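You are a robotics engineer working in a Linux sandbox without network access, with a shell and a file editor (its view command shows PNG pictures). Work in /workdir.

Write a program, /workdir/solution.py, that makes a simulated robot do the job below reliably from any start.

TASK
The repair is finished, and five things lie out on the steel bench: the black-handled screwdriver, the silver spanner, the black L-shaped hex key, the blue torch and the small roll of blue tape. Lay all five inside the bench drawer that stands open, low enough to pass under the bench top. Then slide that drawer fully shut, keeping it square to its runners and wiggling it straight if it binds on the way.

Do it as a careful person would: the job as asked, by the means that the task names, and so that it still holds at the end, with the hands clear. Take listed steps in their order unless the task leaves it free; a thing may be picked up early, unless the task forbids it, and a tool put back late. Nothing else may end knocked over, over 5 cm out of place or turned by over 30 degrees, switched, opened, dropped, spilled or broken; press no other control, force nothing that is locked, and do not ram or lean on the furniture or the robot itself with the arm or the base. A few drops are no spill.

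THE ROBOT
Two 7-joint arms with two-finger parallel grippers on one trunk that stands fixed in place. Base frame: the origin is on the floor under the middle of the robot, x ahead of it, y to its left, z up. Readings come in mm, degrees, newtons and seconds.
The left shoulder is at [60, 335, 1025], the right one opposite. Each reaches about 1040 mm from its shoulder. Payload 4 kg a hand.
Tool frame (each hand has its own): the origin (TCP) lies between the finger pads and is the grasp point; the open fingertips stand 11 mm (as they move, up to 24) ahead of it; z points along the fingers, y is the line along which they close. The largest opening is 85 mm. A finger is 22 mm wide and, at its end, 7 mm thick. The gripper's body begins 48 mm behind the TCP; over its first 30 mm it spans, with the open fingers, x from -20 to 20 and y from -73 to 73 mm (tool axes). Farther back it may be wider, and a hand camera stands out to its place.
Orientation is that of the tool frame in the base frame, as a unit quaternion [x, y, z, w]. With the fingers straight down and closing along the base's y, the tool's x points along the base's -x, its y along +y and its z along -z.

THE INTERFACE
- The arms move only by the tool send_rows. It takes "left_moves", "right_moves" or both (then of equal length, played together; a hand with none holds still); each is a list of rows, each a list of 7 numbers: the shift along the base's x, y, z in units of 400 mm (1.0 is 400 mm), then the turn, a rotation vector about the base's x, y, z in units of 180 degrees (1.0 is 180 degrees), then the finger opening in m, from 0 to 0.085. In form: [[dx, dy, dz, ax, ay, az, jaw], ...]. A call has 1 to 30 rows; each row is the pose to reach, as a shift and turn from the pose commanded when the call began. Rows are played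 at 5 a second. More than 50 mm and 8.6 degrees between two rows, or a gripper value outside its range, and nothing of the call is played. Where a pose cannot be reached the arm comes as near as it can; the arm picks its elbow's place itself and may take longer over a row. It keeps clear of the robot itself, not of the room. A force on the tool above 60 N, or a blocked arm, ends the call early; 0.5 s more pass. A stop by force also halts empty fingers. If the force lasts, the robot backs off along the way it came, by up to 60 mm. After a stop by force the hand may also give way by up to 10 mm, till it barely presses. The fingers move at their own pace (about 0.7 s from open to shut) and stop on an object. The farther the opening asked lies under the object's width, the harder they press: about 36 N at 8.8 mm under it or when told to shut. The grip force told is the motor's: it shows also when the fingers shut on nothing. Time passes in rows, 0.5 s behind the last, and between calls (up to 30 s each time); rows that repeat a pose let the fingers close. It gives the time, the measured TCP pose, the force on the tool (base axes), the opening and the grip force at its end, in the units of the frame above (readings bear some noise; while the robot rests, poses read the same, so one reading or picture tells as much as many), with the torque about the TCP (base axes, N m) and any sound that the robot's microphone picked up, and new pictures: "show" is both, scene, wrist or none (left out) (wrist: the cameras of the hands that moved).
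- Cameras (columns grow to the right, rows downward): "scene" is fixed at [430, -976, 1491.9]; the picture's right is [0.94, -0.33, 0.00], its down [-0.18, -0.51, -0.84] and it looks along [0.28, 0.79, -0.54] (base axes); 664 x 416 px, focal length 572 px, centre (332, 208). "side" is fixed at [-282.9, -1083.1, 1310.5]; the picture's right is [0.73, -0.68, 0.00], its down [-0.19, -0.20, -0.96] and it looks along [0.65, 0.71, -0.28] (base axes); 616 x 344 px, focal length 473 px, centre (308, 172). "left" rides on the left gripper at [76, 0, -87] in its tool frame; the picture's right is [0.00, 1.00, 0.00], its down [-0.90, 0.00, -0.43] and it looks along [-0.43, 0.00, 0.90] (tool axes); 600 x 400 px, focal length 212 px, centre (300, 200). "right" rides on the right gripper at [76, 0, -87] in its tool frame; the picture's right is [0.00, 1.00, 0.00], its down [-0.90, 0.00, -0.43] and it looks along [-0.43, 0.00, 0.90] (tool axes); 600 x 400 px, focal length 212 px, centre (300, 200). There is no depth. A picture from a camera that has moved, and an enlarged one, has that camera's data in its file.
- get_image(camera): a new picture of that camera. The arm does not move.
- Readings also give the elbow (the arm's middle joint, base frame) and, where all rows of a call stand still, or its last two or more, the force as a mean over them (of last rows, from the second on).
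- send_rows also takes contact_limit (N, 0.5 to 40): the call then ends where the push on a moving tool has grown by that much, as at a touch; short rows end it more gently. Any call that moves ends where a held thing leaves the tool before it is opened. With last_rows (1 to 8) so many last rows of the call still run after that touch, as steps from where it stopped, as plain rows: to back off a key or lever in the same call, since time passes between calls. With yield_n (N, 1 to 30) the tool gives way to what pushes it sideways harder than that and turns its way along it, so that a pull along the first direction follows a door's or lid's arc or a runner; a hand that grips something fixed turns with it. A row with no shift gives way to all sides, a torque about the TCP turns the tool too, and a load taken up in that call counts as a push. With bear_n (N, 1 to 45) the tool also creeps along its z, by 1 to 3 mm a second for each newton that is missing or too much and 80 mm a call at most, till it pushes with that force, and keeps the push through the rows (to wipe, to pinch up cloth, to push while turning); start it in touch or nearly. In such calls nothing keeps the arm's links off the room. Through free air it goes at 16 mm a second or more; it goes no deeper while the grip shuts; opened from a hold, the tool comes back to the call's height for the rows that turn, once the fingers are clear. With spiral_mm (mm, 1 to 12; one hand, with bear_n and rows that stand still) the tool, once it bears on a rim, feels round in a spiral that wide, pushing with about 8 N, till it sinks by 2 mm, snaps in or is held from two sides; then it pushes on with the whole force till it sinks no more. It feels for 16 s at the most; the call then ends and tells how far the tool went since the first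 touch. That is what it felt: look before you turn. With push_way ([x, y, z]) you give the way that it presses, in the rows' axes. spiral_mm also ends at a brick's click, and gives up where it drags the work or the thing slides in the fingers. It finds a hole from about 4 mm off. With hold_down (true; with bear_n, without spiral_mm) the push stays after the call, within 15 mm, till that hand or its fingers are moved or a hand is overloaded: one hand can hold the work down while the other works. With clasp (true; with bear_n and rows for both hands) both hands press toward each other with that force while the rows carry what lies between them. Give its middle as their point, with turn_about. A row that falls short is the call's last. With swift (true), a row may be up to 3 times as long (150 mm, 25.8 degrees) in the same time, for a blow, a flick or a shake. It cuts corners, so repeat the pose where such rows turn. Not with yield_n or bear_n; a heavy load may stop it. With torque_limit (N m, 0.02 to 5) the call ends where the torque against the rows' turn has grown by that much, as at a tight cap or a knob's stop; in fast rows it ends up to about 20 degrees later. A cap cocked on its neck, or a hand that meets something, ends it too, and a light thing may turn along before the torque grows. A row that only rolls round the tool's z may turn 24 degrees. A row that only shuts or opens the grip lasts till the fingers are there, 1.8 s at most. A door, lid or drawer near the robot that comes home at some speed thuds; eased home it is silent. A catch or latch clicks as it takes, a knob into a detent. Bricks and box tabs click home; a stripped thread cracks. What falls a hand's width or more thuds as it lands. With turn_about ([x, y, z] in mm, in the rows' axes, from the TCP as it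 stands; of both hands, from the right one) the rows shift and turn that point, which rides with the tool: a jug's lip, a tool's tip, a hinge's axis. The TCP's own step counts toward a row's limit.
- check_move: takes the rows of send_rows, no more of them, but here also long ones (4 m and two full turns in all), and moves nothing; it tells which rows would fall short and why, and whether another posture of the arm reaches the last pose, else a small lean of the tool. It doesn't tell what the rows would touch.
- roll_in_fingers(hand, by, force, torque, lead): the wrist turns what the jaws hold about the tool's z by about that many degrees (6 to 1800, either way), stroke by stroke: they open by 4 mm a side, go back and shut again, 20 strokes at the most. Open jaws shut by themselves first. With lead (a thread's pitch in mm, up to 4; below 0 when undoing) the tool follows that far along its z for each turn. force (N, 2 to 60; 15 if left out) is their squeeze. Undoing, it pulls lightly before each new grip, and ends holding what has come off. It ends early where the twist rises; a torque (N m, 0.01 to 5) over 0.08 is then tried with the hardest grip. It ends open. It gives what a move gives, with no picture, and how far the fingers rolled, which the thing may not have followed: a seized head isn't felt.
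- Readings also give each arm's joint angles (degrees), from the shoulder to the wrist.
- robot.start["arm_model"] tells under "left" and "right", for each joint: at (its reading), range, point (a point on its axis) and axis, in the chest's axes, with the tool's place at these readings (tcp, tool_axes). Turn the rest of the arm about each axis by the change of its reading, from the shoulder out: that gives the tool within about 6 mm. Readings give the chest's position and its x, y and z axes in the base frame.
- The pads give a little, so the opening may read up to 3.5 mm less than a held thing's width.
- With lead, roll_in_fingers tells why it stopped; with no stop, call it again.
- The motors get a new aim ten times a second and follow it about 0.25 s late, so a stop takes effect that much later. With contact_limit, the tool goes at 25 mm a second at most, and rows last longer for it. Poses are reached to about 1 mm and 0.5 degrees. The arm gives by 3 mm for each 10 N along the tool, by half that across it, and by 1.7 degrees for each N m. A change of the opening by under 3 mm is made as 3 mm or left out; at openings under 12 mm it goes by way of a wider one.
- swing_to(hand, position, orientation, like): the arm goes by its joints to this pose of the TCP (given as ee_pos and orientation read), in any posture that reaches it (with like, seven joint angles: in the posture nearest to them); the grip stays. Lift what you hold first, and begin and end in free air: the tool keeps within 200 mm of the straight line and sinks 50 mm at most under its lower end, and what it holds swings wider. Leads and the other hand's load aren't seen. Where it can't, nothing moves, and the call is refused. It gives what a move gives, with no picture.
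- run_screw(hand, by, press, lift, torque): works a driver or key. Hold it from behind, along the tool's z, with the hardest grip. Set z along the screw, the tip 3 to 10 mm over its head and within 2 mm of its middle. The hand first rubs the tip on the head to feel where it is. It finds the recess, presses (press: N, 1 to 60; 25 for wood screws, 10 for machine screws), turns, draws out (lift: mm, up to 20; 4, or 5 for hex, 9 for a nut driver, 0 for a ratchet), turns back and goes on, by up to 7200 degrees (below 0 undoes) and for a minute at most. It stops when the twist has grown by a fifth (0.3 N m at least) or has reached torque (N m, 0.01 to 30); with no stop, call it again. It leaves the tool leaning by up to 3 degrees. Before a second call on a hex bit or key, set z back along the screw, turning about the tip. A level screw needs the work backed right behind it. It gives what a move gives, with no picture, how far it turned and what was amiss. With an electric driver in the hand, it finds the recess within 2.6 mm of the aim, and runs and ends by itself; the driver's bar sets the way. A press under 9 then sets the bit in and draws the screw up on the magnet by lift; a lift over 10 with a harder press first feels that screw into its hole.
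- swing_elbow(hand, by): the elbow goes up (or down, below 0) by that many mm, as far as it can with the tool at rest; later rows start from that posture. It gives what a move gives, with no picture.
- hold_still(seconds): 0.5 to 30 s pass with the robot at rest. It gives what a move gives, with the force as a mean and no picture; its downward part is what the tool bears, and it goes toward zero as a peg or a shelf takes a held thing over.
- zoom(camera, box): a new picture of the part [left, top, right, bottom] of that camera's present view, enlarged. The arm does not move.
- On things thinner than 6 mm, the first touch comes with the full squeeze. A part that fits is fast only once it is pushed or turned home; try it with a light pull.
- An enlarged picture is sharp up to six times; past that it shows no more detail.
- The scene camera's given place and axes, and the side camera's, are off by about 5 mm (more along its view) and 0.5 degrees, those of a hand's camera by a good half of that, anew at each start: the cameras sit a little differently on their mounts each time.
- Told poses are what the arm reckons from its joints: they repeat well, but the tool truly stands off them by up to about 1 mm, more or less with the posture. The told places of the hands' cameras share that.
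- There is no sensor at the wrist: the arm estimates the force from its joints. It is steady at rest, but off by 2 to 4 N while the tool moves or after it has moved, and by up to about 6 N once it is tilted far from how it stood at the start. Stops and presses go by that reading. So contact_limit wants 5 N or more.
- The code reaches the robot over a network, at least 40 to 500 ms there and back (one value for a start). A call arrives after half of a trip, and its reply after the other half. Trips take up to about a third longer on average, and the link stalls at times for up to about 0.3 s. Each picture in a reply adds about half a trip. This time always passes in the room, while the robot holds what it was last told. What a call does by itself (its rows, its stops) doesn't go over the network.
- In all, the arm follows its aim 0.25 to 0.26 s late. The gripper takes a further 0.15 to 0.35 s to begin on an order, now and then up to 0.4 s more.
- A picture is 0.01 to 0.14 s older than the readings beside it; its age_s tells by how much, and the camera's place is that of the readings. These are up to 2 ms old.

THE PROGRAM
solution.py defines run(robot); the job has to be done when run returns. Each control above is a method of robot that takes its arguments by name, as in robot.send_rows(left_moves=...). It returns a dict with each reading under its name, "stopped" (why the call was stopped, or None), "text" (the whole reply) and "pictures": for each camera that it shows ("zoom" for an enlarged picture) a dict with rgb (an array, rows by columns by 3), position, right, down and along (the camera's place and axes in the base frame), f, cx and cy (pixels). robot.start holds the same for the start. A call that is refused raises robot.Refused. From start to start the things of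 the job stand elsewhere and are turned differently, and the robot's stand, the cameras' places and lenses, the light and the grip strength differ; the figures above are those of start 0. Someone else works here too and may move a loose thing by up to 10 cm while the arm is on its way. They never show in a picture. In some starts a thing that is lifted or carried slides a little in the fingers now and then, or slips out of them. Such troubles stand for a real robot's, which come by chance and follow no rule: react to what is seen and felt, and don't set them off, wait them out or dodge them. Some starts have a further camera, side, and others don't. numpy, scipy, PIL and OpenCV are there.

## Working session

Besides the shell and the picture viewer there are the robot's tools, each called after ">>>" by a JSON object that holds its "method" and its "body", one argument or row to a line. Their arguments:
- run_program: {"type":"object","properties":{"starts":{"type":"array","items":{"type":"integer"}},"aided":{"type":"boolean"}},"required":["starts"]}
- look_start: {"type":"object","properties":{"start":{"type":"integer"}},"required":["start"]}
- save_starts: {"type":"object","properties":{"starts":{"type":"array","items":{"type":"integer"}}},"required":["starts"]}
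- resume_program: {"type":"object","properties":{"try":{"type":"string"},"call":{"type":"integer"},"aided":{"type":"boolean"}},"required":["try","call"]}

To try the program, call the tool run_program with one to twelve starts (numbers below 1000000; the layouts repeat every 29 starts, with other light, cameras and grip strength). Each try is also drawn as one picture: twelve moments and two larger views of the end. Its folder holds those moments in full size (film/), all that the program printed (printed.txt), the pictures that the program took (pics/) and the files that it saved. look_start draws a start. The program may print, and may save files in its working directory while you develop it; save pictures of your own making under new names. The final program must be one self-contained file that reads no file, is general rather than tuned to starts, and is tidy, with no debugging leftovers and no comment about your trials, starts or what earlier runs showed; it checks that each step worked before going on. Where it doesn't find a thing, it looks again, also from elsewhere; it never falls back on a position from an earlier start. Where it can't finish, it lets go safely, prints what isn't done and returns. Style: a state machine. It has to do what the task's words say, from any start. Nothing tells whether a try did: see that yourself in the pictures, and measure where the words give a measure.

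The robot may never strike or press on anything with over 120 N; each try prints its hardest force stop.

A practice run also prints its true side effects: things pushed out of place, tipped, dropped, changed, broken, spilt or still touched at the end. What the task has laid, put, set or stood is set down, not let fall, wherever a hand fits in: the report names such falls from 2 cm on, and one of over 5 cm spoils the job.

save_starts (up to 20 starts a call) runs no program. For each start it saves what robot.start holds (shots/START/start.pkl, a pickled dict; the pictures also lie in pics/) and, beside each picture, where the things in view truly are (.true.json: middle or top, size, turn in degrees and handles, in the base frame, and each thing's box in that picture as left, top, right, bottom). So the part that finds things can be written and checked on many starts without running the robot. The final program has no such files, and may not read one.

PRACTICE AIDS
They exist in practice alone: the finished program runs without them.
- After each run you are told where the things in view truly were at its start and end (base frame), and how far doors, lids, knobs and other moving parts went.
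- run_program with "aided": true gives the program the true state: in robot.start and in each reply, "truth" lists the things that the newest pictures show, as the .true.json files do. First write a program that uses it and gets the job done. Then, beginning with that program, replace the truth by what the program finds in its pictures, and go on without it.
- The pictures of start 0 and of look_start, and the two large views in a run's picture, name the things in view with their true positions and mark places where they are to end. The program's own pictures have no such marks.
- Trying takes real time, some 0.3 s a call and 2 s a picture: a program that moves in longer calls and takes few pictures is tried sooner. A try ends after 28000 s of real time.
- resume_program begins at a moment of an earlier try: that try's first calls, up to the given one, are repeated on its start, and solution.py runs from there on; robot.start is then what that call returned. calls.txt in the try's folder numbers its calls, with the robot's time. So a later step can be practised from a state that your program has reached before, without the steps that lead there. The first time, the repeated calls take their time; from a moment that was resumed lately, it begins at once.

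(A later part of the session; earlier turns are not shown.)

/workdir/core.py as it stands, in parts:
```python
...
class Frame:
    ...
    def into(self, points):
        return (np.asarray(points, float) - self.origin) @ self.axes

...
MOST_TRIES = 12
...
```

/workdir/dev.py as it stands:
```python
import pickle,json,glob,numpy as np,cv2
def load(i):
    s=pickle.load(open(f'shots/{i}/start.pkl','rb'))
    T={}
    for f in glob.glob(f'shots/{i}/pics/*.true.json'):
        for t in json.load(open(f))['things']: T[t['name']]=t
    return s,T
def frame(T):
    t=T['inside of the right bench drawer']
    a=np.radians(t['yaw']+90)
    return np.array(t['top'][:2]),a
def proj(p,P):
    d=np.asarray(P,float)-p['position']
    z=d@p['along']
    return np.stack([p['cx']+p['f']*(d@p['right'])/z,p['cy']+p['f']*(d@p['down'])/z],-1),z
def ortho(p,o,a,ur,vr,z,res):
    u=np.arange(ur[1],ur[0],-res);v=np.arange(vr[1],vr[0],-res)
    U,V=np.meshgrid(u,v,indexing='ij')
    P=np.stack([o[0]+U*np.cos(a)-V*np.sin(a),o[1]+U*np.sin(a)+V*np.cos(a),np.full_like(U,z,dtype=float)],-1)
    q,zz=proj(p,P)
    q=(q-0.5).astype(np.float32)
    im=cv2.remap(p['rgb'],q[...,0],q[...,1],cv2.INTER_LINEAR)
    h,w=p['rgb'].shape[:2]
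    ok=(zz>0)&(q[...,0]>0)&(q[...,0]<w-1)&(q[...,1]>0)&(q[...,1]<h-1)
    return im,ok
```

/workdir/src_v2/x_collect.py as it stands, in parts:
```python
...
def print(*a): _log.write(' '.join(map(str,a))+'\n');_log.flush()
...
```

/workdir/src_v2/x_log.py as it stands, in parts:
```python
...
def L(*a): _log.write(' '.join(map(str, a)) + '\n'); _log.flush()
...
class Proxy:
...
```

```bash
cd /workdir && cat src/p5_job*
```

```text
# ---------------------------------------------------------------- the job

ORDER = ("screwdriver", "spanner", "hex key", "tape", "torch")
TOP_BOX = np.array([-10.0, 530.0, BENCH_END_Y - 5.0, 630.0])
# Views of the top: x and y of the spot looked at, the distance, and the camera's side.
STATIONS = ((220, -150, 400, 0), (220, 230, 400, 0), (120, 40, 330, 90), (100, 330, 300, -90), (300, 420, 330, 0),
            (380, 60, 330, 0), (380, -200, 330, 0), (100, -240, 300, 90))
TRAVEL_Z = 905.0
HALF_WAY = 130.0
BENCH_SURE = 0.17
VIEWS_AGREE = (10.0, 26.0, 2.5, 9.0)  # in the bench's x, y and yaw, and the drawer's opening
MOST_TRIES = 12


class Job:
    """The state machine. Each state is a method that checks its own result and returns the next state."""

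    def __init__(self, robot):
        self.link = Link(robot)
        self.arms = [Arm(self.link, name) for name in HANDS]
        self.arm = self.bench = None
        self.lying, self.laid = {}, {}
        self.went_inside = set()
        self.sides = {}
        self.name = self.grip = self.place = None
        self.holding = self.shut = False
        self.tries, self.misses = Counter(), Counter()
        self.shunned = []
        self.stations = cycle(STATIONS)

    def run(self):
        state = self.find_bench
        while state is not None:
            state = self.enter(state)

    def enter(self, state):
        try:
            return state()
        except self.link.robot.Refused as refusal:
            print(f"A call in the state {state.__name__} was refused: {refusal}")
            if state == self.finish:
                return self.report
            return self.finish if self.holding or self.spent("refusals", 3) else self.choose

    def spent(self, what, most):
        """Count one more try of something; True once there were too many."""
        self.tries[what] += 1
        return self.tries[what] > most

    @property
    def missing(self):
        return [name for name in ORDER if name not in self.lying and name not in self.laid]

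    @property
    def arms_by_turn(self):
        return sorted(self.arms, key=lambda arm: arm is not self.arm)

    def is_upset(self, thing):
        """Whether the thing hangs over an edge, or lies on another side than when it was first inspected."""
        shape = thing.shape
        return shape.hangs > 0.0 or shape.side != self.sides.get(shape.name, shape.side)

    def plan(self, name):
        thing, plan = self.lying[name], None
        if self.is_upset(thing) and self.tries[name] < MOST_TRIES - 4:
            others = [other for other in (*self.lying.values(), *self.laid.values()) if other is not thing]
            plan = plan_righting(thing, self.sides.get(name) or 1, self.arms_by_turn, others, self.bench, self.misses)
        if plan is None and thing.level == TOP_Z:
            plan = plan_move(name, self.lying, self.laid, self.arms_by_turn, self.bench, self.misses)
        return plan

    def still_holds(self):
        self.holding = self.holding and self.arm.reading("width") > max(1.5, 0.4 * self.grip.hold.width)
        return self.holding

    # ------------------------------------------------------------ moving

    @staticmethod
    def rise(arm, height=TRAVEL_Z):
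        if arm.position[2] < height - 5.0:
            arm.move(arm.pulled_in(np.append(arm.position[:2], height), arm.axes))

    def fly(self, arm, position, axes):
        """Take the empty hand to a pose high over the things; by the joints where the plain way fails."""
        self.rise(arm)
        upright = tool_down(split_axes(arm.axes)[0])
        if arm.axes[2, 2] > -0.8 and arm.reaches(arm.position, upright):
            arm.move(arm.position, upright)
        if arm.move(position, axes, arc=True):
            self.rise(arm, 1010.0)
            arm.swing(arm.pulled_in(np.append(position[:2], max(position[2], 1010.0)), axes), axes)
            arm.move(position, axes, arc=True)

    def park(self, arm):
        position, axes = arm.shoulder + rot_z(65.0 * arm.side) @ [460.0, 0.0, 20.0], tool_down(65.0 * arm.side)
        if not arm.is_at(position, axes, 30.0, 20.0):
            self.fly(arm, position, axes)
        if abs(arm.reading("joint angles")[2]) > 30.0:
            arm.swing(position, axes)

    def travel(self, arm, position, axes, jaw=85.0):
        """Take the empty hand to a pose, passing over the things, with the other arm parked. True if it got there."""
        if arm is not self.arm:
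            self.park(next(other for other in self.arms if other is not arm))
            self.arm = arm
        self.rise(arm)
        arm.jaw = jaw
        self.fly(arm, arm.pulled_in(np.append(position[:2], max(position[2], TRAVEL_Z)), axes, 730.0), axes)
        arm.raise_elbow()
        for _ in range(2):
            if not arm.is_at(position, axes, 2.0, 1.0):
                arm.move(position, axes, step=25.0, settle=1)
        return arm.is_at(position, axes)

    def carry_to(self, position, axes, step=16.0):
        """Move the held thing to a pose. True if it got there and is still held."""
        for _ in range(2):
            self.arm.move(position, axes, step=step, turn=6.0)
            if not self.still_holds() or self.arm.is_at(position, axes, 6.0, 3.0):
                return self.holding
            self.arm.raise_elbow()
        return False

    def let_go(self):
        """Open the fingers and draw them away: along the tool over the top, straight up in the drawer."""
        arm = self.arm
        arm.set_jaw(self.grip.release)
        self.holding = False
        away = -arm.axes[:, 2] if arm.position[2] > TOP_Z else UP
        arm.move(arm.pulled_in(arm.position + 40.0 * away, arm.axes, 730.0), step=10.0)
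        self.rise(arm)

    # ------------------------------------------------------------ looking

    def look(self, target, distance, yaws, arms=None):
        """A hand's picture of the target, or None if no hand gets there."""
        view = plan_look(target, distance, yaws, arms or self.arms_by_turn)
        if view is None:
            return None
        self.travel(*view)
        return self.link.picture(self.arm.name)

    def look_at_drawer(self, bench, side, arms=None):
        return self.look(bench.out([-110.0, 0.0, 750.0]), 330.0, [bench.yaw + 90.0 * side], arms)

    def measure_bench(self, guess):
        """The bench from two opposite views of its drawer, whose camera errors cancel; None unless both agree."""
        fits = []
        for side in (1, -1):
            picture = self.look_at_drawer(guess, side, [self.arm] if fits else None)
            if picture is not None:
                frame, opening, score = fit_bench(picture, guess, 30.0)
                if score < BENCH_SURE:
                    return None
                fits.append([*guess.into(frame.origin)[:2], wrap(frame.yaw - guess.yaw), opening])
        if not fits or (np.ptp(fits, axis=0) > VIEWS_AGREE).any():
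            return None
        *pose, opening = np.mean(fits, 0)
        return Bench(guess.shifted(*pose), opening)

    def spot_on_top(self, picture, box=TOP_BOX):
        """The things not yet in the drawer that this picture shows on the top."""
        if picture is None:
            return {}
        found = find_on_top([name for name in ORDER if name not in self.laid], picture, self.bench, box)
        return {name: thing for name, thing in found.items() if thing.score >= SURE[name]}

    def spot_near(self, thing):
        """Look at the chosen thing from near by, with the arm that is to take it; gives its neighbours on the top too."""
        if thing.level < TOP_Z:
            found = self.spot_in_drawer([*self.laid, self.name], 1)
            return {name: thing for name, thing in found.items() if name == self.name}
        yaws = split_axes(self.grip.axes)[0] + np.array([0.0, 180.0, 90.0, -90.0])
        picture = self.look(thing.middle, 230.0, yaws, sorted(self.arms, key=lambda arm: arm is not self.grip.arm))
        x, y, _ = self.bench.into(thing.middle)
        box = np.clip([x - 190.0, x + 190.0, y - 190.0, y + 190.0], TOP_BOX[[0, 0, 2, 2]], TOP_BOX[[1, 1, 3, 3]])
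        found = self.spot_on_top(picture, box)
        return {name: thing for name, thing in found.items() if thing.slant < 45.0 or name == self.name}

    def spot_in_drawer(self, names, side):
        """Look into the drawer for these things, on its floor or on one another, and note how far it is open."""
        picture, spotted = self.look_at_drawer(self.bench, side), {}
        if picture is None:
            return spotted
        _, opening, score = fit_bench(picture, self.bench, 5.0)
        if score >= BENCH_SURE and abs(opening - self.bench.opening) > 7.0:
            self.bench.opening = opening
        for rise in (0.0, 22.0):
            if len(spotted) < len(names):
                found = find_in_drawer(names, picture, self.bench, rise)
                spotted = {**{name: thing for name, thing in found.items() if self.believes(thing)}, **spotted}
        return spotted

    def believes(self, thing):
        """Whether a match in the drawer is good enough; a weaker one will do where the thing was laid."""
        name = thing.shape.name
        expected = name in self.laid and np.linalg.norm(thing.middle - self.laid[name].middle) < 15.0
        return thing.score >= SURE[name] * (0.7 if expected else 1.0)

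    # ------------------------------------------------------------ states: finding

    def find_bench(self):
        if self.spent("find bench", 4):
            return self.finish
        pictures = self.link.robot.start["pictures"]
        if self.tries["find bench"] > 1:
            for arm in self.arms:
                turn = arm.side * (70.0 - 20.0 * self.tries["find bench"])
                self.fly(arm, arm.shoulder + rot_z(turn) @ [500.0, 0.0, 100.0], tool_down(turn, 15.0))
            self.arm = None
            pictures = {camera: self.link.picture(camera) for camera in pictures}
        for guess in guess_benches(pictures):
            self.bench = self.measure_bench(guess)
            if self.bench is not None:
                return self.survey
        return self.find_bench

    def survey(self):
        """Look over the top from one place after another till every thing is accounted for."""
        for x, y, distance, side in islice(self.stations, len(STATIONS)):
            if not self.missing:
                break
            yaws = self.bench.yaw + np.array([side, -side or 90.0])
            for name, thing in self.spot_on_top(self.look(self.bench.out([x, y, TOP_Z]), distance, yaws)).items():
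                if name not in self.lying or thing.score > self.lying[name].score:
                    self.lying[name] = thing
        return self.choose

    def choose(self):
        """Take the next thing that has room for the fingers; tight ones wait for their neighbours to go."""
        if self.bench is None:
            return self.find_bench
        plans = []
        for name in ORDER:
            plan = self.plan(name) if name in self.lying and self.tries[name] < MOST_TRIES else None
            if plan is not None:
                plans.append((min(plan[0].gap, ROOMY), name, plan))
                if plan[0].gap >= ROOMY:
                    break
        if not plans:
            return self.take_stock
        _, self.name, (self.grip, self.place) = max(plans, key=lambda option: option[0])
        return self.inspect

    def inspect(self):
        """Look at the chosen thing from near by and plan its grip afresh."""
        if self.spent(self.name, MOST_TRIES):
            return self.choose
        before = self.lying.pop(self.name)
        self.lying.update(self.spot_near(before))
        if self.name not in self.lying:
            return self.survey
        thing = self.lying[self.name]
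        self.sides.setdefault(self.name, thing.shape.side)
        if thing.level == TOP_Z:
            self.went_inside.discard(self.name)
        plan = self.plan(self.name)
        if plan is None or plan[0].gap < min(self.grip.gap, ROOMY) - 2.0:
            return self.choose
        self.grip, self.place = plan
        if np.linalg.norm(thing.middle - before.middle) > 45.0:
            return self.inspect
        return self.draw_near if isinstance(self.grip, Rake) else self.approach

    # ------------------------------------------------------------ states: moving one thing

    def draw_near(self):
        """Set the fingertips down behind a thing that is too far for a grip, and draw it nearer."""
        rake, arm = self.grip, self.grip.arm
        if self.travel(arm, rake.above, rake.axes, rake.opening):
            arm.feel_to(rake.position, rake.axes, 5.0)
            way = self.place.middle - rake.thing.middle
            arm.move(arm.position + way + 0.5 * UP, rake.axes, step=5.0, contact_limit=12.0)
            arm.move(arm.position + rake.line.axes @ [8.0, 0.0, STAND_OFF], rake.axes, step=10.0)
            self.lying[self.name] = self.place
        return self.inspect

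    def approach(self):
        """Bring the open fingers over the thing and see that it still lies between them."""
        grip = self.grip
        if not self.travel(grip.arm, grip.above, grip.axes):
            self.misses[grip.key] += 3
            return self.inspect
        seen = refit(grip.thing, self.link.picture(self.arm.name))
        return self.grasp if seen.score >= 0.7 * SURE[self.name] else self.inspect

    def grasp(self):
        """Lower the fingers, for a flat thing till they touch the top, and shut them; the width must be the thing's."""
        arm, grip = self.arm, self.grip
        arm.set_jaw(grip.opening)
        if arm.feel_to(grip.position, grip.axes, 6.0, 4.0 if grip.thing.shape.flat else 0.0) < 2.5:
            arm.set_jaw(0.0)
            if abs(arm.reading("width") - grip.hold.width) < 3.0 + 0.08 * grip.hold.width:
                self.holding, self.shunned = True, []
                return self.carry
            arm.set_jaw(grip.opening)
        self.misses[grip.key] += 1
        arm.move(grip.above, grip.axes, step=15.0)
        return self.inspect

    def carry(self):
        """Take the thing over its place, keeping over the top or the drawer all the way."""
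        others = [thing for name, thing in self.lying.items() if name != self.name]
        for leg, (position, axes) in enumerate(plan_carry(self.grip, self.place, others, self.bench)):
            if not self.carry_to(position, axes, 16.0 if leg else 10.0):
                return self.put_back if self.holding else self.recover
        return self.set_down

    def set_down(self):
        """Lower the thing till it rests and let it go. Where it meets something too early, try another place."""
        arm, grip, over = self.arm, self.grip, self.arm.position
        position, axes = grip.carrying(self.place.frame, self.place.level)
        short = arm.feel_to(position, axes, 8.0)
        if not self.still_holds() and short > 18.0:
            return self.recover
        if self.place.level == TOP_Z:
            self.let_go()
            self.lying[self.name] = self.place
            return self.inspect
        if short <= (18.0 if len(self.shunned) < 2 else 46.0):
            self.let_go()
            self.laid[self.name] = self.place
            del self.lying[self.name]
            return self.confirm
        self.shunned.append(self.bench.into(self.place.middle)[:2])
        slot = plan_slot(grip, self.laid, self.lying, self.arms, self.bench, self.shunned)
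        if self.carry_to(over, axes) and slot is not None and len(self.shunned) < 4:
            self.place = slot[1]
            position, axes = grip.carrying(self.place.frame, FLOOR_Z)
            if self.carry_to(np.append(position[:2], over[2]), axes):
                return self.set_down
        return self.put_back if self.holding else self.recover

    def put_back(self):
        """This grip doesn't get the thing to its place: return it to where it lay, to take it another way."""
        grip = self.grip
        self.misses[grip.key] += 3
        over = grip.arm.pulled_in(grip.on_top + HIGH_LIFT * UP, grip.axes, 730.0)
        if not (self.carry_to(np.append(self.arm.position[:2], over[2]), self.arm.axes) and self.carry_to(over, grip.axes)):
            return self.finish if self.holding else self.recover
        self.arm.feel_to(grip.position, grip.axes, 8.0)
        self.let_go()
        return self.inspect

    def confirm(self):
        """See how the things lie in the drawer now."""
        side = np.sign(wrap(split_axes(self.arm.axes)[0] - self.bench.yaw)) or 1.0
        self.laid.update(self.spot_in_drawer(list(self.laid), side))
        return self.choose

    def recover(self):
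        """The thing has left the fingers: look for it on the top near by, then in the drawer."""
        print(f"The {self.name} slipped out of the fingers.")
        x, y, _ = self.bench.into(self.arm.position)
        self.let_go()
        del self.lying[self.name]
        target, yaw = self.bench.out([max(x, 60.0), y, TOP_Z]), split_axes(self.arm.axes)[0]
        self.lying.update(self.spot_on_top(self.look(target, 300.0, yaw + np.array([0.0, 90.0, -90.0, 180.0]))))
        for side in (1, -1):
            if self.name in self.missing:
                self.laid.update(self.spot_in_drawer([*self.laid, self.name], side))
        if x < 0.0 or self.name in self.laid:
            self.went_inside.add(self.name)
        if self.name in self.laid and self.is_upset(self.laid[self.name]):
            self.lying[self.name] = self.laid.pop(self.name)
        return self.survey

    def take_stock(self):
        """Before the drawer is shut: see each thing in it, and search the top afresh for any that doesn't show."""
        seen = {}
        for side in (1, -1):
            if len(seen) < len(ORDER):
                seen.update(self.spot_in_drawer(ORDER, side))
        self.went_inside |= set(self.laid)
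        self.laid, self.lying = seen, {}
        if self.missing and not self.spent("take stock", 2):
            return self.survey
        return self.push_panel if self.went_inside.issuperset(self.missing) else self.finish

    # ------------------------------------------------------------ states: shutting the drawer

    def wiggle(self, position, axes):
        """Ease the held drawer back a little and rock it from side to side, ending square."""
        across = self.bench.axes[:, 1]
        self.arm.play([(position + 2.0 * k * across, rot_z(2.5 * k) @ axes)
                       for k in (0, 0, 1, 1, 0, -1, -1, 0, 1, 0, -1, 0, 0)])

    def slide(self, pose_at, goal, step=4.0):
        """Slide the held drawer in along its runners to the opening `goal`. True if it got there."""
        arm, bench = self.arm, self.bench
        for newtons in (18.0, 22.0, 26.0, 30.0, 35.0, 40.0):
            stopped = arm.move(*pose_at(goal), step=step, contact_limit=newtons)
            bench.opening = goal + float((pose_at(goal)[0] - arm.position) @ bench.axes[:, 0])
            if bench.opening < goal + 4.0:
                return True
            if stopped in (None, FELL_SHORT):
                return False
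            self.wiggle(*pose_at(bench.opening + 6.0))
        return False

    def take_hold(self, pose_of, goal, stand_off, jaw):
        """Shut the fingers on the drawer, each try in another way. Gives the pose for an opening, or None."""
        pushes = plan_pushes(pose_of, self.bench, self.arms_by_turn if not self.tries[pose_of] else self.arms, goal)
        self.tries[pose_of] += 1
        if not pushes:
            return None
        arm, pose_at = pushes[(self.tries[pose_of] - 1) % len(pushes)]
        position, axes = pose_at(self.bench.opening)
        if self.travel(arm, position - stand_off * axes[:, 2], axes, jaw) and arm.feel_to(position, axes, 10.0) < 4.0:
            arm.set_jaw(0.0)
            if 5.0 < arm.reading("width") < 32.0:
                return pose_at
        return None

    def leave_drawer(self, jaw):
        self.arm.set_jaw(jaw)
        self.arm.move(self.arm.position - 65.0 * self.arm.axes[:, 2], step=12.0)
        self.rise(self.arm)

    def push_panel(self):
        """Take the drawer's front by the middle of its top edge and slide it half way in."""
        if self.bench.opening < HALF_WAY + 12.0:
            return self.push_handle
        if self.tries[panel_pose] >= 4:
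            return self.finish
        pose_at = self.take_hold(panel_pose, HALF_WAY, 60.0, 55.0)
        if pose_at is not None:
            self.slide(pose_at, HALF_WAY)
        self.leave_drawer(45.0)
        return self.push_panel

    def push_handle(self):
        """Take the handle by its middle and ease the drawer home, till it stops where it is shut."""
        if self.tries[handle_pose] >= 5:
            return self.finish
        bench, pose_at = self.bench, self.take_hold(handle_pose, 0.0, 60.0, 32.0)
        if pose_at is not None and all(bench.opening < goal or self.slide(pose_at, goal) for goal in (60.0, 12.0)):
            for newtons in (10.0, 16.0, 22.0):
                before, stopped = bench.opening, self.arm.move(*pose_at(-20.0), step=0.8, contact_limit=newtons)
                bench.opening = float((pose_at(0.0)[0] - self.arm.position) @ bench.axes[:, 0])
                self.shut = stopped not in (None, FELL_SHORT) and bench.opening < 4.0 and before - bench.opening < 2.0
                if self.shut:
                    break
        self.leave_drawer(28.0)
        return self.finish if self.shut else self.push_handle

    # ------------------------------------------------------------ states: ending

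    def finish(self):
        """Put down what is still held and take both hands clear."""
        if self.holding and self.still_holds():
            level = TOP_Z if self.bench.into(self.arm.position)[0] > 0.0 else FLOOR_Z
            height = self.grip.on_top[2] - TOP_Z
            self.arm.feel_to(np.append(self.arm.position[:2], level + height), self.arm.axes, 8.0)
            self.let_go()
        for arm in self.arms_by_turn:
            self.park(arm)
        return self.report

    def report(self):
        unseen = [name for name in ORDER if name not in self.laid]
        undone = [f"the {name} is not {'seen ' * (name in self.went_inside)}in the drawer" for name in unseen]
        undone += [] if self.shut else ["the drawer is not shut"]
        print(f"Not done: {'; '.join(undone)}." if undone else "All five things are in the drawer and it is shut.")


def run(robot):
    Job(robot).run()
```

```bash
cd /workdir && cat src/x_log.py && cat summ.py show.sh && cat e20.py e4.py && ls && ls runs | tail -30
```

```text
import pickle, time, traceback
np.set_printoptions(suppress=True)
_log = open('log.txt', 'w')
def L(*a): _log.write(' '.join(map(str, a)) + '\n'); _log.flush()
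TN = {'screwdriver':'cross screwdriver','spanner':'spanner','hex key':'hex key','tape':'insulating tape','torch':'torch'}
class Proxy:
    def __init__(s, r):
        s.r = r; s.start = r.start; s.Refused = r.Refused; s.n = 0; s.T = {}; s.job = None; s.state = ''; s.upd(r.start)
    def upd(s, o):
        for t in o.get('truth') or []:
            old = s.T.get(t['name'])
            if old and 'centre' in t and t['name'] in TN.values() and s.state in ('approach', 'inspect', 'survey') and t['centre'][2] > 790 and s.job.tries['c', t['name']] == 0:
                d = np.array(t['centre']) - old['centre']
                if np.linalg.norm(d) > 15: L('  MOVED', s.state, t['name'], old['centre'], d.round(), round(wrap(t['yaw'] - old['yaw'])), 'out', [round(np.hypot(*(t['centre'] - a.shoulder)[:2])) for a in s.job.arms])
            s.T[t['name']] = t
    def __getattr__(s, k):
        f = getattr(s.r, k)
        def g(**kw):
            s.n += 1
            try: o = f(**kw)
            except s.Refused as e:
                L('  REFUSED', s.n, k, e); raise
            s.upd(o); j = s.job
            if k in ('get_image', 'zoom'):
                p = list(o['pictures'].values())[0]
                b = j.bench
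                pickle.dump(dict(pic=p, truth=dict(s.T), fresh=[t['name'] for t in o.get('truth') or []], state=s.state, name=j.name, laid=list(j.laid), bench=b and (*b.origin[:2], b.yaw, b.opening)), open(f'p{s.n:03d}_{s.state}.pkl', 'wb'))
                L('  ', s.n, k)
            else:
                h = 'left' if 'left_moves' in kw or kw.get('hand') == 'left' else 'right'
                p = np.array(o[h + '_ee_pos']); p = j.bench.into(p) if j.bench else p
                rows = kw.get(h + '_moves', [])
                L('  ', s.n, f"t{o['time_s']:.0f}", k[:5], h[0], len(rows), kw.get('contact_limit', ''), p.round(1), 'w', o[h + '_width'], 'F', o[h + '_ft_force'], 'q3', o[h + '_joint angles'][2], (o['stopped'] or '').replace('the force on the tool changed by as much as was asked','TOUCH').replace('stopped in ','').split('; the commanded')[0][:110], o.get('heard') or '')
            return o
        return g
class Dev(Job):
    def enter(s, st):
        r = s.link.robot; r.state = st.__name__; t = time.process_time()
        L('STATE', st.__name__, s.name or '')
        if st.__name__ in ('grasp', 'draw_near'): s.tries['c', TN[s.name]] += 1
        nx = super().enter(st)
        if st.__name__ in ('inspect', 'survey', 'confirm', 'recover', 'take_stock'):
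            o = []
            for n, th in list(s.lying.items()) + list(s.laid.items()):
                tr = r.T.get(TN[n]); e = th.frame.into(np.array(tr['centre'])).round(0)[:2] if tr else ''
                o.append(f"{n[:2]}{'*' if n in s.laid else ''} {th.score:.2f} {s.bench.into(th.middle)[:2].round(0)} {e}")
            L('  SEEN', ' | '.join(o))
        if st.__name__ == 'inspect' and isinstance(s.grip, Rake):
            g = s.grip; L('  RAKE', g.arm.name, g.pitch, g.opening, s.bench.into(g.position).round(1), s.bench.into(s.place.middle).round(1), 'gap', round(g.gap), 'veer', round(wrap(g.line.yaw - heading(g.thing.middle - g.arm.shoulder))))
        elif st.__name__ == 'inspect' and s.grip:
            g = s.grip; L('  GRIP', g.arm.name, 'hold', g.hold.x, 'turn', g.turn, 'pitch', g.pitch, 'roll', g.roll, 'open', g.opening, 'firm', g.firm, 'gap', round(g.gap), 'pos', s.bench.into(g.position).round(1), 'place', s.bench.into(s.place.middle).round(), round(wrap(s.place.frame.yaw - s.bench.yaw)))
        if time.process_time() - t > 4: L('  CPU', round(time.process_time() - t, 1))
        return nx
_refit = refit
def refit(thing, picture):
    t = _refit(thing, picture); L('  REFIT', round(t.score, 2), thing.frame.into(t.frame.origin)[:2].round(1), round(wrap(t.frame.yaw - thing.frame.yaw), 1)); return t
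def run(robot):
    r = Proxy(robot); j = Dev(r); r.job = j
    try: j.run()
    except Exception:
        L(traceback.format_exc()); raise
import sys,glob,re
AB={'find_bench':'B','survey':'s','choose':'','inspect':'i','approach':'a','grasp':'g','carry':'c','set_down':'d','confirm':'k','recover':'R','take_stock':'K','report':'','put_back':'U','push_panel':'P','push_handle':'H','finish':'F','draw_near':'N'}
for d in sorted(glob.glob(f'runs/{sys.argv[1]}*/')):
    L=open(d+'log.txt').read().split('\n');seq='';nm=None;notes=[];st='';q=0
    for l in L:
        if l.startswith('STATE'):
            w=l.split(' ',2);st=w[1];n=w[2][:2]
            if st=='inspect' and n!=nm: seq+=' '+n+':';nm=n
            seq+=AB.get(st,'<'+st+'>')
        elif 'MOVED' in l or 'REFUSED' in l or 'Traceback' in l or 'Error' in l: notes.append(st+l[:150])
        elif re.match(r'\s+\d+ t',l):
            m=re.search(r'q3 (\S+) (.*)',l);q=max(q,abs(float(m[1])));r=m[2].strip()
            if r and not ('TOUCH' in r and st in('grasp','push_handle') and 'thud' not in r): notes.append(f"{st}/{nm} "+re.sub(r'\s+',' ',re.sub(r' F .*q3 \S+','',l)).replace('send_ ','')[:150].replace('; the commanded pose now lies on',''))
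    print(d[5:],seq,'q3',q)
    for n in notes[:int(sys.argv[2]) if len(sys.argv)>2 else 8]: print('     ',n)
# show.sh rundir from to
awk -v a=$2 -v b=$3 '{ if ($1 ~ /^[0-9]+$/) n=$1; if (n>=a && n<=b) print }' runs/$1/log.txt | sed 's/send_//; s/  */ /g; s/; the commanded.*//' | cut -c1-${4:-170}
from core import *
import glob,pickle,sys,time
for a in sys.argv[1:]:
  for f in sorted(glob.glob('runs/'+a+'*.pkl')):
    d=pickle.load(open(f,'rb'));B=Bench(Frame(*d['bench'][:3]),d['bench'][3])
    r=find_on_top([n for n in ORDER if n not in d['laid']],d['pic'],B,TOP_BOX)
    print(f[5:],' | '.join(f"{n[:2]}{'H' if t.shape.hangs else t.shape.side or ''} {t.score:.2f} {B.into(t.middle)[:2].round()} {wrap(t.frame.yaw-B.yaw):.0f}" for n,t in r.items() if t.score>SURE[n]-0.15))
from core import *
from dev import load,frame
import time,glob,pickle,sys
from multiprocessing import Pool
N={'screwdriver':'cross screwdriver','spanner':'spanner','hex key':'hex key','tape':'insulating tape','torch':'torch'}
def sim(i):
    t0=time.time()
    s,T=load(i);o,a=frame(T);B=Bench(Frame(*o,np.degrees(a)).shifted(-10),258)
    class R: start=s
    l=Link(R);arms=[Arm(l,h) for h in HANDS]
    ly={n:Thing(shapes()[n][0],Frame(*T[t]['centre'][:2],T[t]['yaw']),800) for n,t in N.items()};laid={};out=[];mx=0
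    for n in ORDER:
        for rep in range(3):
            t=time.time();r=plan_move(n,ly,laid,arms,B,Counter());mx=max(mx,time.time()-t)
            if r is None: out.append(n+' FAIL');break
            g,p=r;arms.sort(key=lambda a:a is not g.arm)
            if p.level==800:
                out.append(f"[{n[:2]} {g.arm.name[0]}{g.pitch}"+("R]" if isinstance(g,Rake) else f"/{g.roll} h{g.hold.x:.0f}]"));ly[n]=p;continue
            pos,ax=g.carrying(p.frame,639);hand=np.vstack(hand_at(pos,ax,g.release))
            gw=gaps_in_drawer(B.into(hand),260,np.zeros((1,2)))[0];gt=gap_to_things(np.vstack([hand,p.body*[1,1,0]+639*UP]),laid.values())
            x,y,_=B.into(p.middle)
            out.append(f"{n[:2]} {g.arm.name[0]}{g.pitch}/{g.roll} g{g.gap:.0f} ({x:.0f},{y:.0f}) w{gw:.0f} t{gt:.0f}".replace(' g99','').replace(' t99','').replace('l0/0','l').replace('r0/0','r'));laid[n]=p;del ly[n];break
    return f"{i} "+'|'.join(out)+f' {mx:.0f}s'
if __name__=='__main__':
    with Pool(2) as P:
        for r in P.imap(sim,range(29)): print(r)
__pycache__
build.sh
core.py
dev.py
e1.py
e10.py
e11.py
e12.py
e13.py
e14.py
e15.py
e16.py
e17.py
e18.py
e19.py
e2.py
e20.py
e3.py
e4.py
e5.py
e6.py
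e7.py
e8.py
e9.py
log.txt
mont.py
pics
runs
shots
show.sh
slips.py
solution.py
src
src_v1
src_v2
start0
summ.py
t1.py
t2.py
t3.py
t4.py
v
x1.py
xlib.py
029_start19
029_start20
029_start21
029_start24
029_start27
029_start28
030_start1001
030_start1002
030_start1003
030_start1004
030_start1005
030_start1006
030_start1007
030_start1008
030_start1009
030_start1010
030_start1011
030_start1012
031_start1001
031_start1010
031_start1013
031_start1014
031_start1015
031_start1016
031_start1017
031_start1018
031_start1019
031_start1020
031_start1021
031_start1022
```

>>> {"method": "run_program", "body": {
  "starts": [1012]
}}

```text
start 1012: the program ran to its end; ended at 528 s after 242 calls; force stops 0; side effects: none; picture: runs/032_start1012/film.png
truly, at the start (base frame, mm): hex key middle [811.0, -95.0, 803.0], turned 125.0 degrees; inside of the right bench drawer top [620.0, 2.0, 639.0], turned -90.0 degrees; cross screwdriver middle [769.0, 305.0, 815.0], turned 128.0 degrees; spanner middle [682.0, -257.0, 804.0], turned 38.0 degrees; insulating tape middle [866.0, 130.0, 809.0], turned 6.0 degrees; torch middle [956.0, -168.0, 822.0], turned 166.0 degrees; right bench drawer middle [518.0, 2.0, 673.0], slid to 260.0 (shut 0.0, open 340.0)
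truly, at the end (base frame, mm): hex key middle [808.0, -136.0, 642.0], turned -90.0 degrees; cross screwdriver middle [744.0, 98.0, 654.0], turned 92.0 degrees; spanner middle [792.0, 106.0, 643.0], turned 91.0 degrees; insulating tape middle [805.0, -33.0, 648.0], turned -26.0 degrees; torch middle [750.0, -96.0, 660.0], turned -92.0 degrees; right bench drawer middle [778.0, 2.0, 673.0], slid to 0.0 (shut 0.0, open 340.0)
truly, parts that move: right bench drawer slides from 0 (shut) to 340 (open) mm: 260 at the start, -0 to 260 on the way, 0 at the end
The spanner slipped out of the fingers.
The torch slipped out of the fingers.
All five things are in the drawer and it is shut.
```

```bash
cd /workdir && time python3 e4.py
```

```text
0 [sc l20/18 h-46]|sc l (-123,90) w15|sp l10/0 (-75,18) w11 t20|[he r0/0 h44]|he r (-60,-138) w11 t25|ta l-10/0 (-57,144) w11 t11|[to r40/6 h2]|to r (-126,-108) w12 t14 1s
1 sc l (-123,-90) w15|sp r (-75,18) w11 t13|[he r10R]|he r (-60,-138) w11 t23|ta l10/0 (-75,156) w12 t23|[to r30/0 h2]|to r10/0 (-129,102) w11 t10 1s
2 sc l10/12 (-123,-90) w15|sp r (-75,18) w11 t20|he r (-60,-138) w11 t10|ta r20/0 g82 (-63,156) w10 t23|[to r30/-24 h2]|to r (-126,114) w12 t9 0s
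3 sc l g81 (-123,-90) w15|sp l (-75,18) w11 t13|he r (-60,-138) w11 t23|ta l (-69,144) w11 t11|to r20/-18 g89 (-135,108) w13 t11 0s
4 sc l (-123,-90) w15|sp l (-75,-18) w11 t20|he r (-90,138) w11 t25|[ta r20/0 h0]|ta r-10/0 (-57,-144) w11 t11|to r10/0 (-129,108) w9 t8 1s
5 sc l (-123,90) w15|sp r20/0 (-75,18) w11 t20|he r (-60,-138) w11 t23|[ta l20/0 h0]|ta l-10/0 (-57,144) w11 t11|to r20/12 (-126,-108) w12 t14 1s
6 sc l0/6 (-123,-90) w15|sp l (-75,18) w11 t21|he r (-60,-138) w11 t10|ta l (-69,144) w11 t11|to r0/-12 (-129,108) w13 t7 0s
7 sc l (-123,90) w15|sp l (-75,18) w11 t20|he r (-90,-138) w11 t25|[ta l20/0 h0]|ta l-10/0 (-57,144) w11 t11|to r10/6 (-135,-120) w9 t8 2s
8 sc l (-123,-90) w15|sp l g59 (-75,18) w11 t13|he r (-60,-138) w11 t23|ta l (-69,144) w11 t11|to r20/0 (-135,108) w10 t10 1s
9 sc l (-123,-90) w15|sp l (-75,18) w11 t8|he l (-60,-138) w11 t24|ta l10/0 (-87,150) w14 t10|[to l10/18 h2]|to l-10/6 (-135,102) w13 t9 5s
10 sc l (-123,-90) w15|sp l (-75,18) w11 t13|[he r0/0 h44]|he r g16 (-60,-138) w11 t23|ta r20/0 g38 (-63,156) w10 t23|to r20/0 (-138,114) w11 t10 0s
11 sc l10/12 (-123,90) w15|sp l g62 (-75,-102) w11 t29|he r (-90,138) w11 t13|ta r20/0 g18 (-66,36) w5 t6|to r10/0 (-126,-108) w12 t11 1s
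12 sc r20/0 (-123,-90) w15|sp r (-75,18) w11 t13|he r (-60,-138) w11 t23|ta r20/0 g31 (-63,156) w10 t23|to r20/6 g94 (-126,108) w12 t10 0s
13 sc l (-123,-90) w15|sp l (-75,18) w11 t13|he r (-60,-138) w11 t23|ta l (-69,144) w11 t11|to r (-129,108) w9 t7 0s
14 sc l0/-6 (-123,90) w15|sp r0/-4 (-75,-102) w11 t29|he r (-60,138) w11 t23|ta l (-63,36) w8 t11|[to r40/0 h66]|to r (-126,-108) w12 t11 0s
15 [sc l20/18 h-46]|sc l10/0 g29 (-123,-90) w15|sp r (-75,18) w11 t20|he r (-60,-138) w11 t10|[ta l40/0 h0]|ta l (-69,144) w11 t10|[to r50/0 h2]|to r (-129,108) w9 t8 1s
16 sc l (-123,-90) w15|sp l (-75,18) w11 t13|he r (-60,-138) w11 t23|[ta l40R]|ta l20/0 g11 (-66,156) w10 t23|to l0/12 (-129,108) w13 t7 3s
17 sc l20/0 (-123,90) w15|sp r10/0 (-75,102) w11 t10|he r (-90,-138) w11|[ta l40/0 h0]|ta l (-66,-48) w11 t13|[to r50/-12 h2]|to r (-129,-108) w12 t9 2s
18 sc l (-123,90) w15|sp r10/0 (-75,102) w11 t10|[he r0/0 h44]|he r (-60,-138) w11|[ta l50/0 h0]|ta l (-66,-48) w11 t13|[to r40/6 h2]|to r (-126,-108) w12 t14 0s
19 sc l (-123,90) w15|sp l (-75,-102) w11 t39|he r g39 (-60,138) w11 t10|ta l20/0 (-63,36) w10 t11|to r (-126,-108) w12 t11 0s
20 sc l (-123,-90) w15|sp l (-75,18) w11 t20|he r (-60,-138) w11 t10|[ta l30/0 h0]|ta l (-69,144) w11 t10|to r20/0 (-135,108) w10 t10 1s
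21 [sc l50/0 h-46]|sc l10/0 g56 (-123,90) w15|sp l (-75,-102) w11 t32|[he r40R]|[he r20R]|he r g2 (-90,138) w11 t13|ta l20/0 (-66,36) w5 t6|to r (-126,-108) w12 t11 2s
22 sc l (-123,-90) w15|sp r (-75,18) w11 t20|he r g81 (-60,-138) w11 t10|[ta l50/0 h0]|ta l (-69,144) w11 t10|to r0/6 (-129,108) w9 t8 0s
23 sc l (-123,-90) w15|sp l g23 (-75,18) w11 t13|[he r20R]|he r (-60,-138) w11 t23|ta l (-69,144) w11 t11|to l20/0 (-135,108) w10 t10 1s
24 sc l (-123,-90) w15|sp l (-75,18) w11 t13|he r (-60,-138) w11 t23|ta l20/0 g61 (-63,156) w10 t23|to r20/18 g85 (-126,114) w12 t8 0s
25 sc l0/-6 (-123,90) w15|sp l (-75,102) w11 t10|he r (-90,-138) w11|ta r20/0 (-63,-36) w10 t12|[to r40/0 h66]|to r0/-6 (-129,-108) w12 t9 2s
26 sc l10/0 (-123,90) w15|sp r (-75,102) w11 t12|[he r20R]|he r (-60,-138) w11|ta l20/0 (-63,-36) w10 t20|[to r40/6 h2]|to r (-126,-108) w12 t14 1s
27 sc r10/0 (-123,90) w15|sp r (-75,-18) w11 t14|he r (-90,138) w11 t13|ta r (-81,-150) w11 t17|to r-10/-6 (-135,-102) w13 t7 4s
28 sc l (-123,-90) w15|sp r (-75,18) w11 t13|he r (-60,-138) w11 t23|ta r (-81,150) w11 t16|to r-10/-18 (-129,102) w13 t7 3s
real	0m34.384s
user	1m2.741s
sys	0m2.960s
```

```bash
cd /workdir && cat > src/x_right.py <<'E'

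class Dev2(Dev):
    def choose(s):
        if 'hex key' in s.laid or s.tries['hex key'] >= MOST_TRIES: return s.finish
        if 'hex key' not in s.lying: return s.finish
        if not s.sides: s.sides['hex key'] = -s.lying['hex key'].shape.side
        plan = s.plan('hex key')
        if plan is None: L('NO PLAN'); return s.finish
        s.name, (s.grip, s.place) = 'hex key', plan
        return s.inspect
    def enter(s, st):
        nx = super().enter(st)
        t = s.lying.get('hex key') or s.laid.get('hex key')
        if st.__name__ in ('inspect', 'confirm', 'set_down', 'recover'):
            tr = s.link.robot.T.get('hex key')
            L('  KEY', t and (t.shape.side, t.shape.hangs), 'want', s.sides, tr and (s.bench.into(tr['centre']).round(1), tr['size'], tr['yaw']), 'endroll', getattr(s.grip, 'end_roll', 0))
        return nx
def run(robot):
    r = Proxy(robot); j = Dev2(r); r.job = j
    try: j.run()
    except Exception:
        L(traceback.format_exc()); raise
E
cat core.py src/x_log.py src/x_right.py > solution.py; python3 -c "
import json;print(json.load(open('shots/3/pics/000_scene.true.json')) if 0 else '')"; ls shots/3 shots/3/* | head -20
```

```text
shots/3/start.pkl

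shots/3:
pics
start.pkl

shots/3/pics:
000_left.json
000_left.png
000_left.true.json
000_right.json
000_right.png
000_right.true.json
000_scene.json
000_scene.png
000_scene.true.json
000_side.json
000_side.png
000_side.true.json
```

>>> {"method": "run_program", "body": {
  "starts": [3,28],
  "aided": true
}}

```text
start 3: the program ran to its end; ended at 143 s after 49 calls; force stops 0; side effects: none; picture: runs/033_start3/film.png
truly, at the start (base frame, mm): hex key middle [734.0, -258.0, 803.0], turned -117.0 degrees; inside of the right bench drawer top [470.0, -48.0, 639.0], turned -90.0 degrees; cross screwdriver middle [655.0, -14.0, 815.0], turned 11.0 degrees; spanner middle [502.0, -82.0, 804.0], turned 77.0 degrees; insulating tape middle [627.0, 233.0, 809.0], turned -41.0 degrees; torch middle [836.0, -13.0, 822.0], turned -95.0 degrees; right bench drawer middle [368.0, -48.0, 673.0], slid to 260.0 (shut 0.0, open 340.0)
truly, at the end (base frame, mm): hex key middle [397.0, 88.0, 642.0], turned -90.0 degrees; inside of the right bench drawer top [470.0, -48.0, 639.0], turned -90.0 degrees; cross screwdriver middle [655.0, -14.0, 815.0], turned 11.0 degrees; spanner middle [502.0, -82.0, 804.0], turned 77.0 degrees; insulating tape middle [627.0, 233.0, 809.0], turned -41.0 degrees; torch middle [836.0, -13.0, 822.0], turned -95.0 degrees; right bench drawer middle [368.0, -48.0, 673.0], slid to 260.0 (shut 0.0, open 340.0)
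truly, parts that move: right bench drawer slides from 0 (shut) to 340 (open) mm: 260 at the start, 260 to 260 on the way, 260 at the end
Not done: the screwdriver is not in the drawer; the spanner is not in the drawer; the tape is not in the drawer; the torch is not in the drawer; the drawer is not shut.

start 28: the program ran to its end; ended at 178 s after 71 calls; force stops 0; side effects: tool hex key tipped; picture: runs/033_start28/film.png
truly, at the start (base frame, mm): hex key middle [565.0, -255.0, 803.0], turned -29.0 degrees; inside of the right bench drawer top [470.0, -48.0, 639.0], turned -90.0 degrees; cross screwdriver middle [518.0, 322.0, 815.0], turned -51.0 degrees; spanner middle [679.0, -100.0, 804.0], turned 72.0 degrees; insulating tape middle [564.0, 112.0, 809.0], turned 165.0 degrees; torch middle [759.0, -296.0, 822.0], turned -161.0 degrees; right bench drawer middle [368.0, -48.0, 673.0], slid to 260.0 (shut 0.0, open 340.0)
truly, at the end (base frame, mm): hex key middle [375.0, 89.0, 642.0], turned -90.0 degrees; inside of the right bench drawer top [470.0, -48.0, 639.0], turned -90.0 degrees; cross screwdriver middle [518.0, 322.0, 815.0], turned -51.0 degrees; spanner middle [679.0, -100.0, 804.0], turned 72.0 degrees; insulating tape middle [564.0, 112.0, 809.0], turned 165.0 degrees; torch middle [759.0, -296.0, 822.0], turned -161.0 degrees; right bench drawer middle [368.0, -48.0, 673.0], slid to 260.0 (shut 0.0, open 340.0)
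truly, parts that move: right bench drawer slides from 0 (shut) to 340 (open) mm: 260 at the start, 260 to 260 on the way, 260 at the end
Not done: the screwdriver is not in the drawer; the spanner is not in the drawer; the tape is not in the drawer; the torch is not in the drawer; the drawer is not shut.
```

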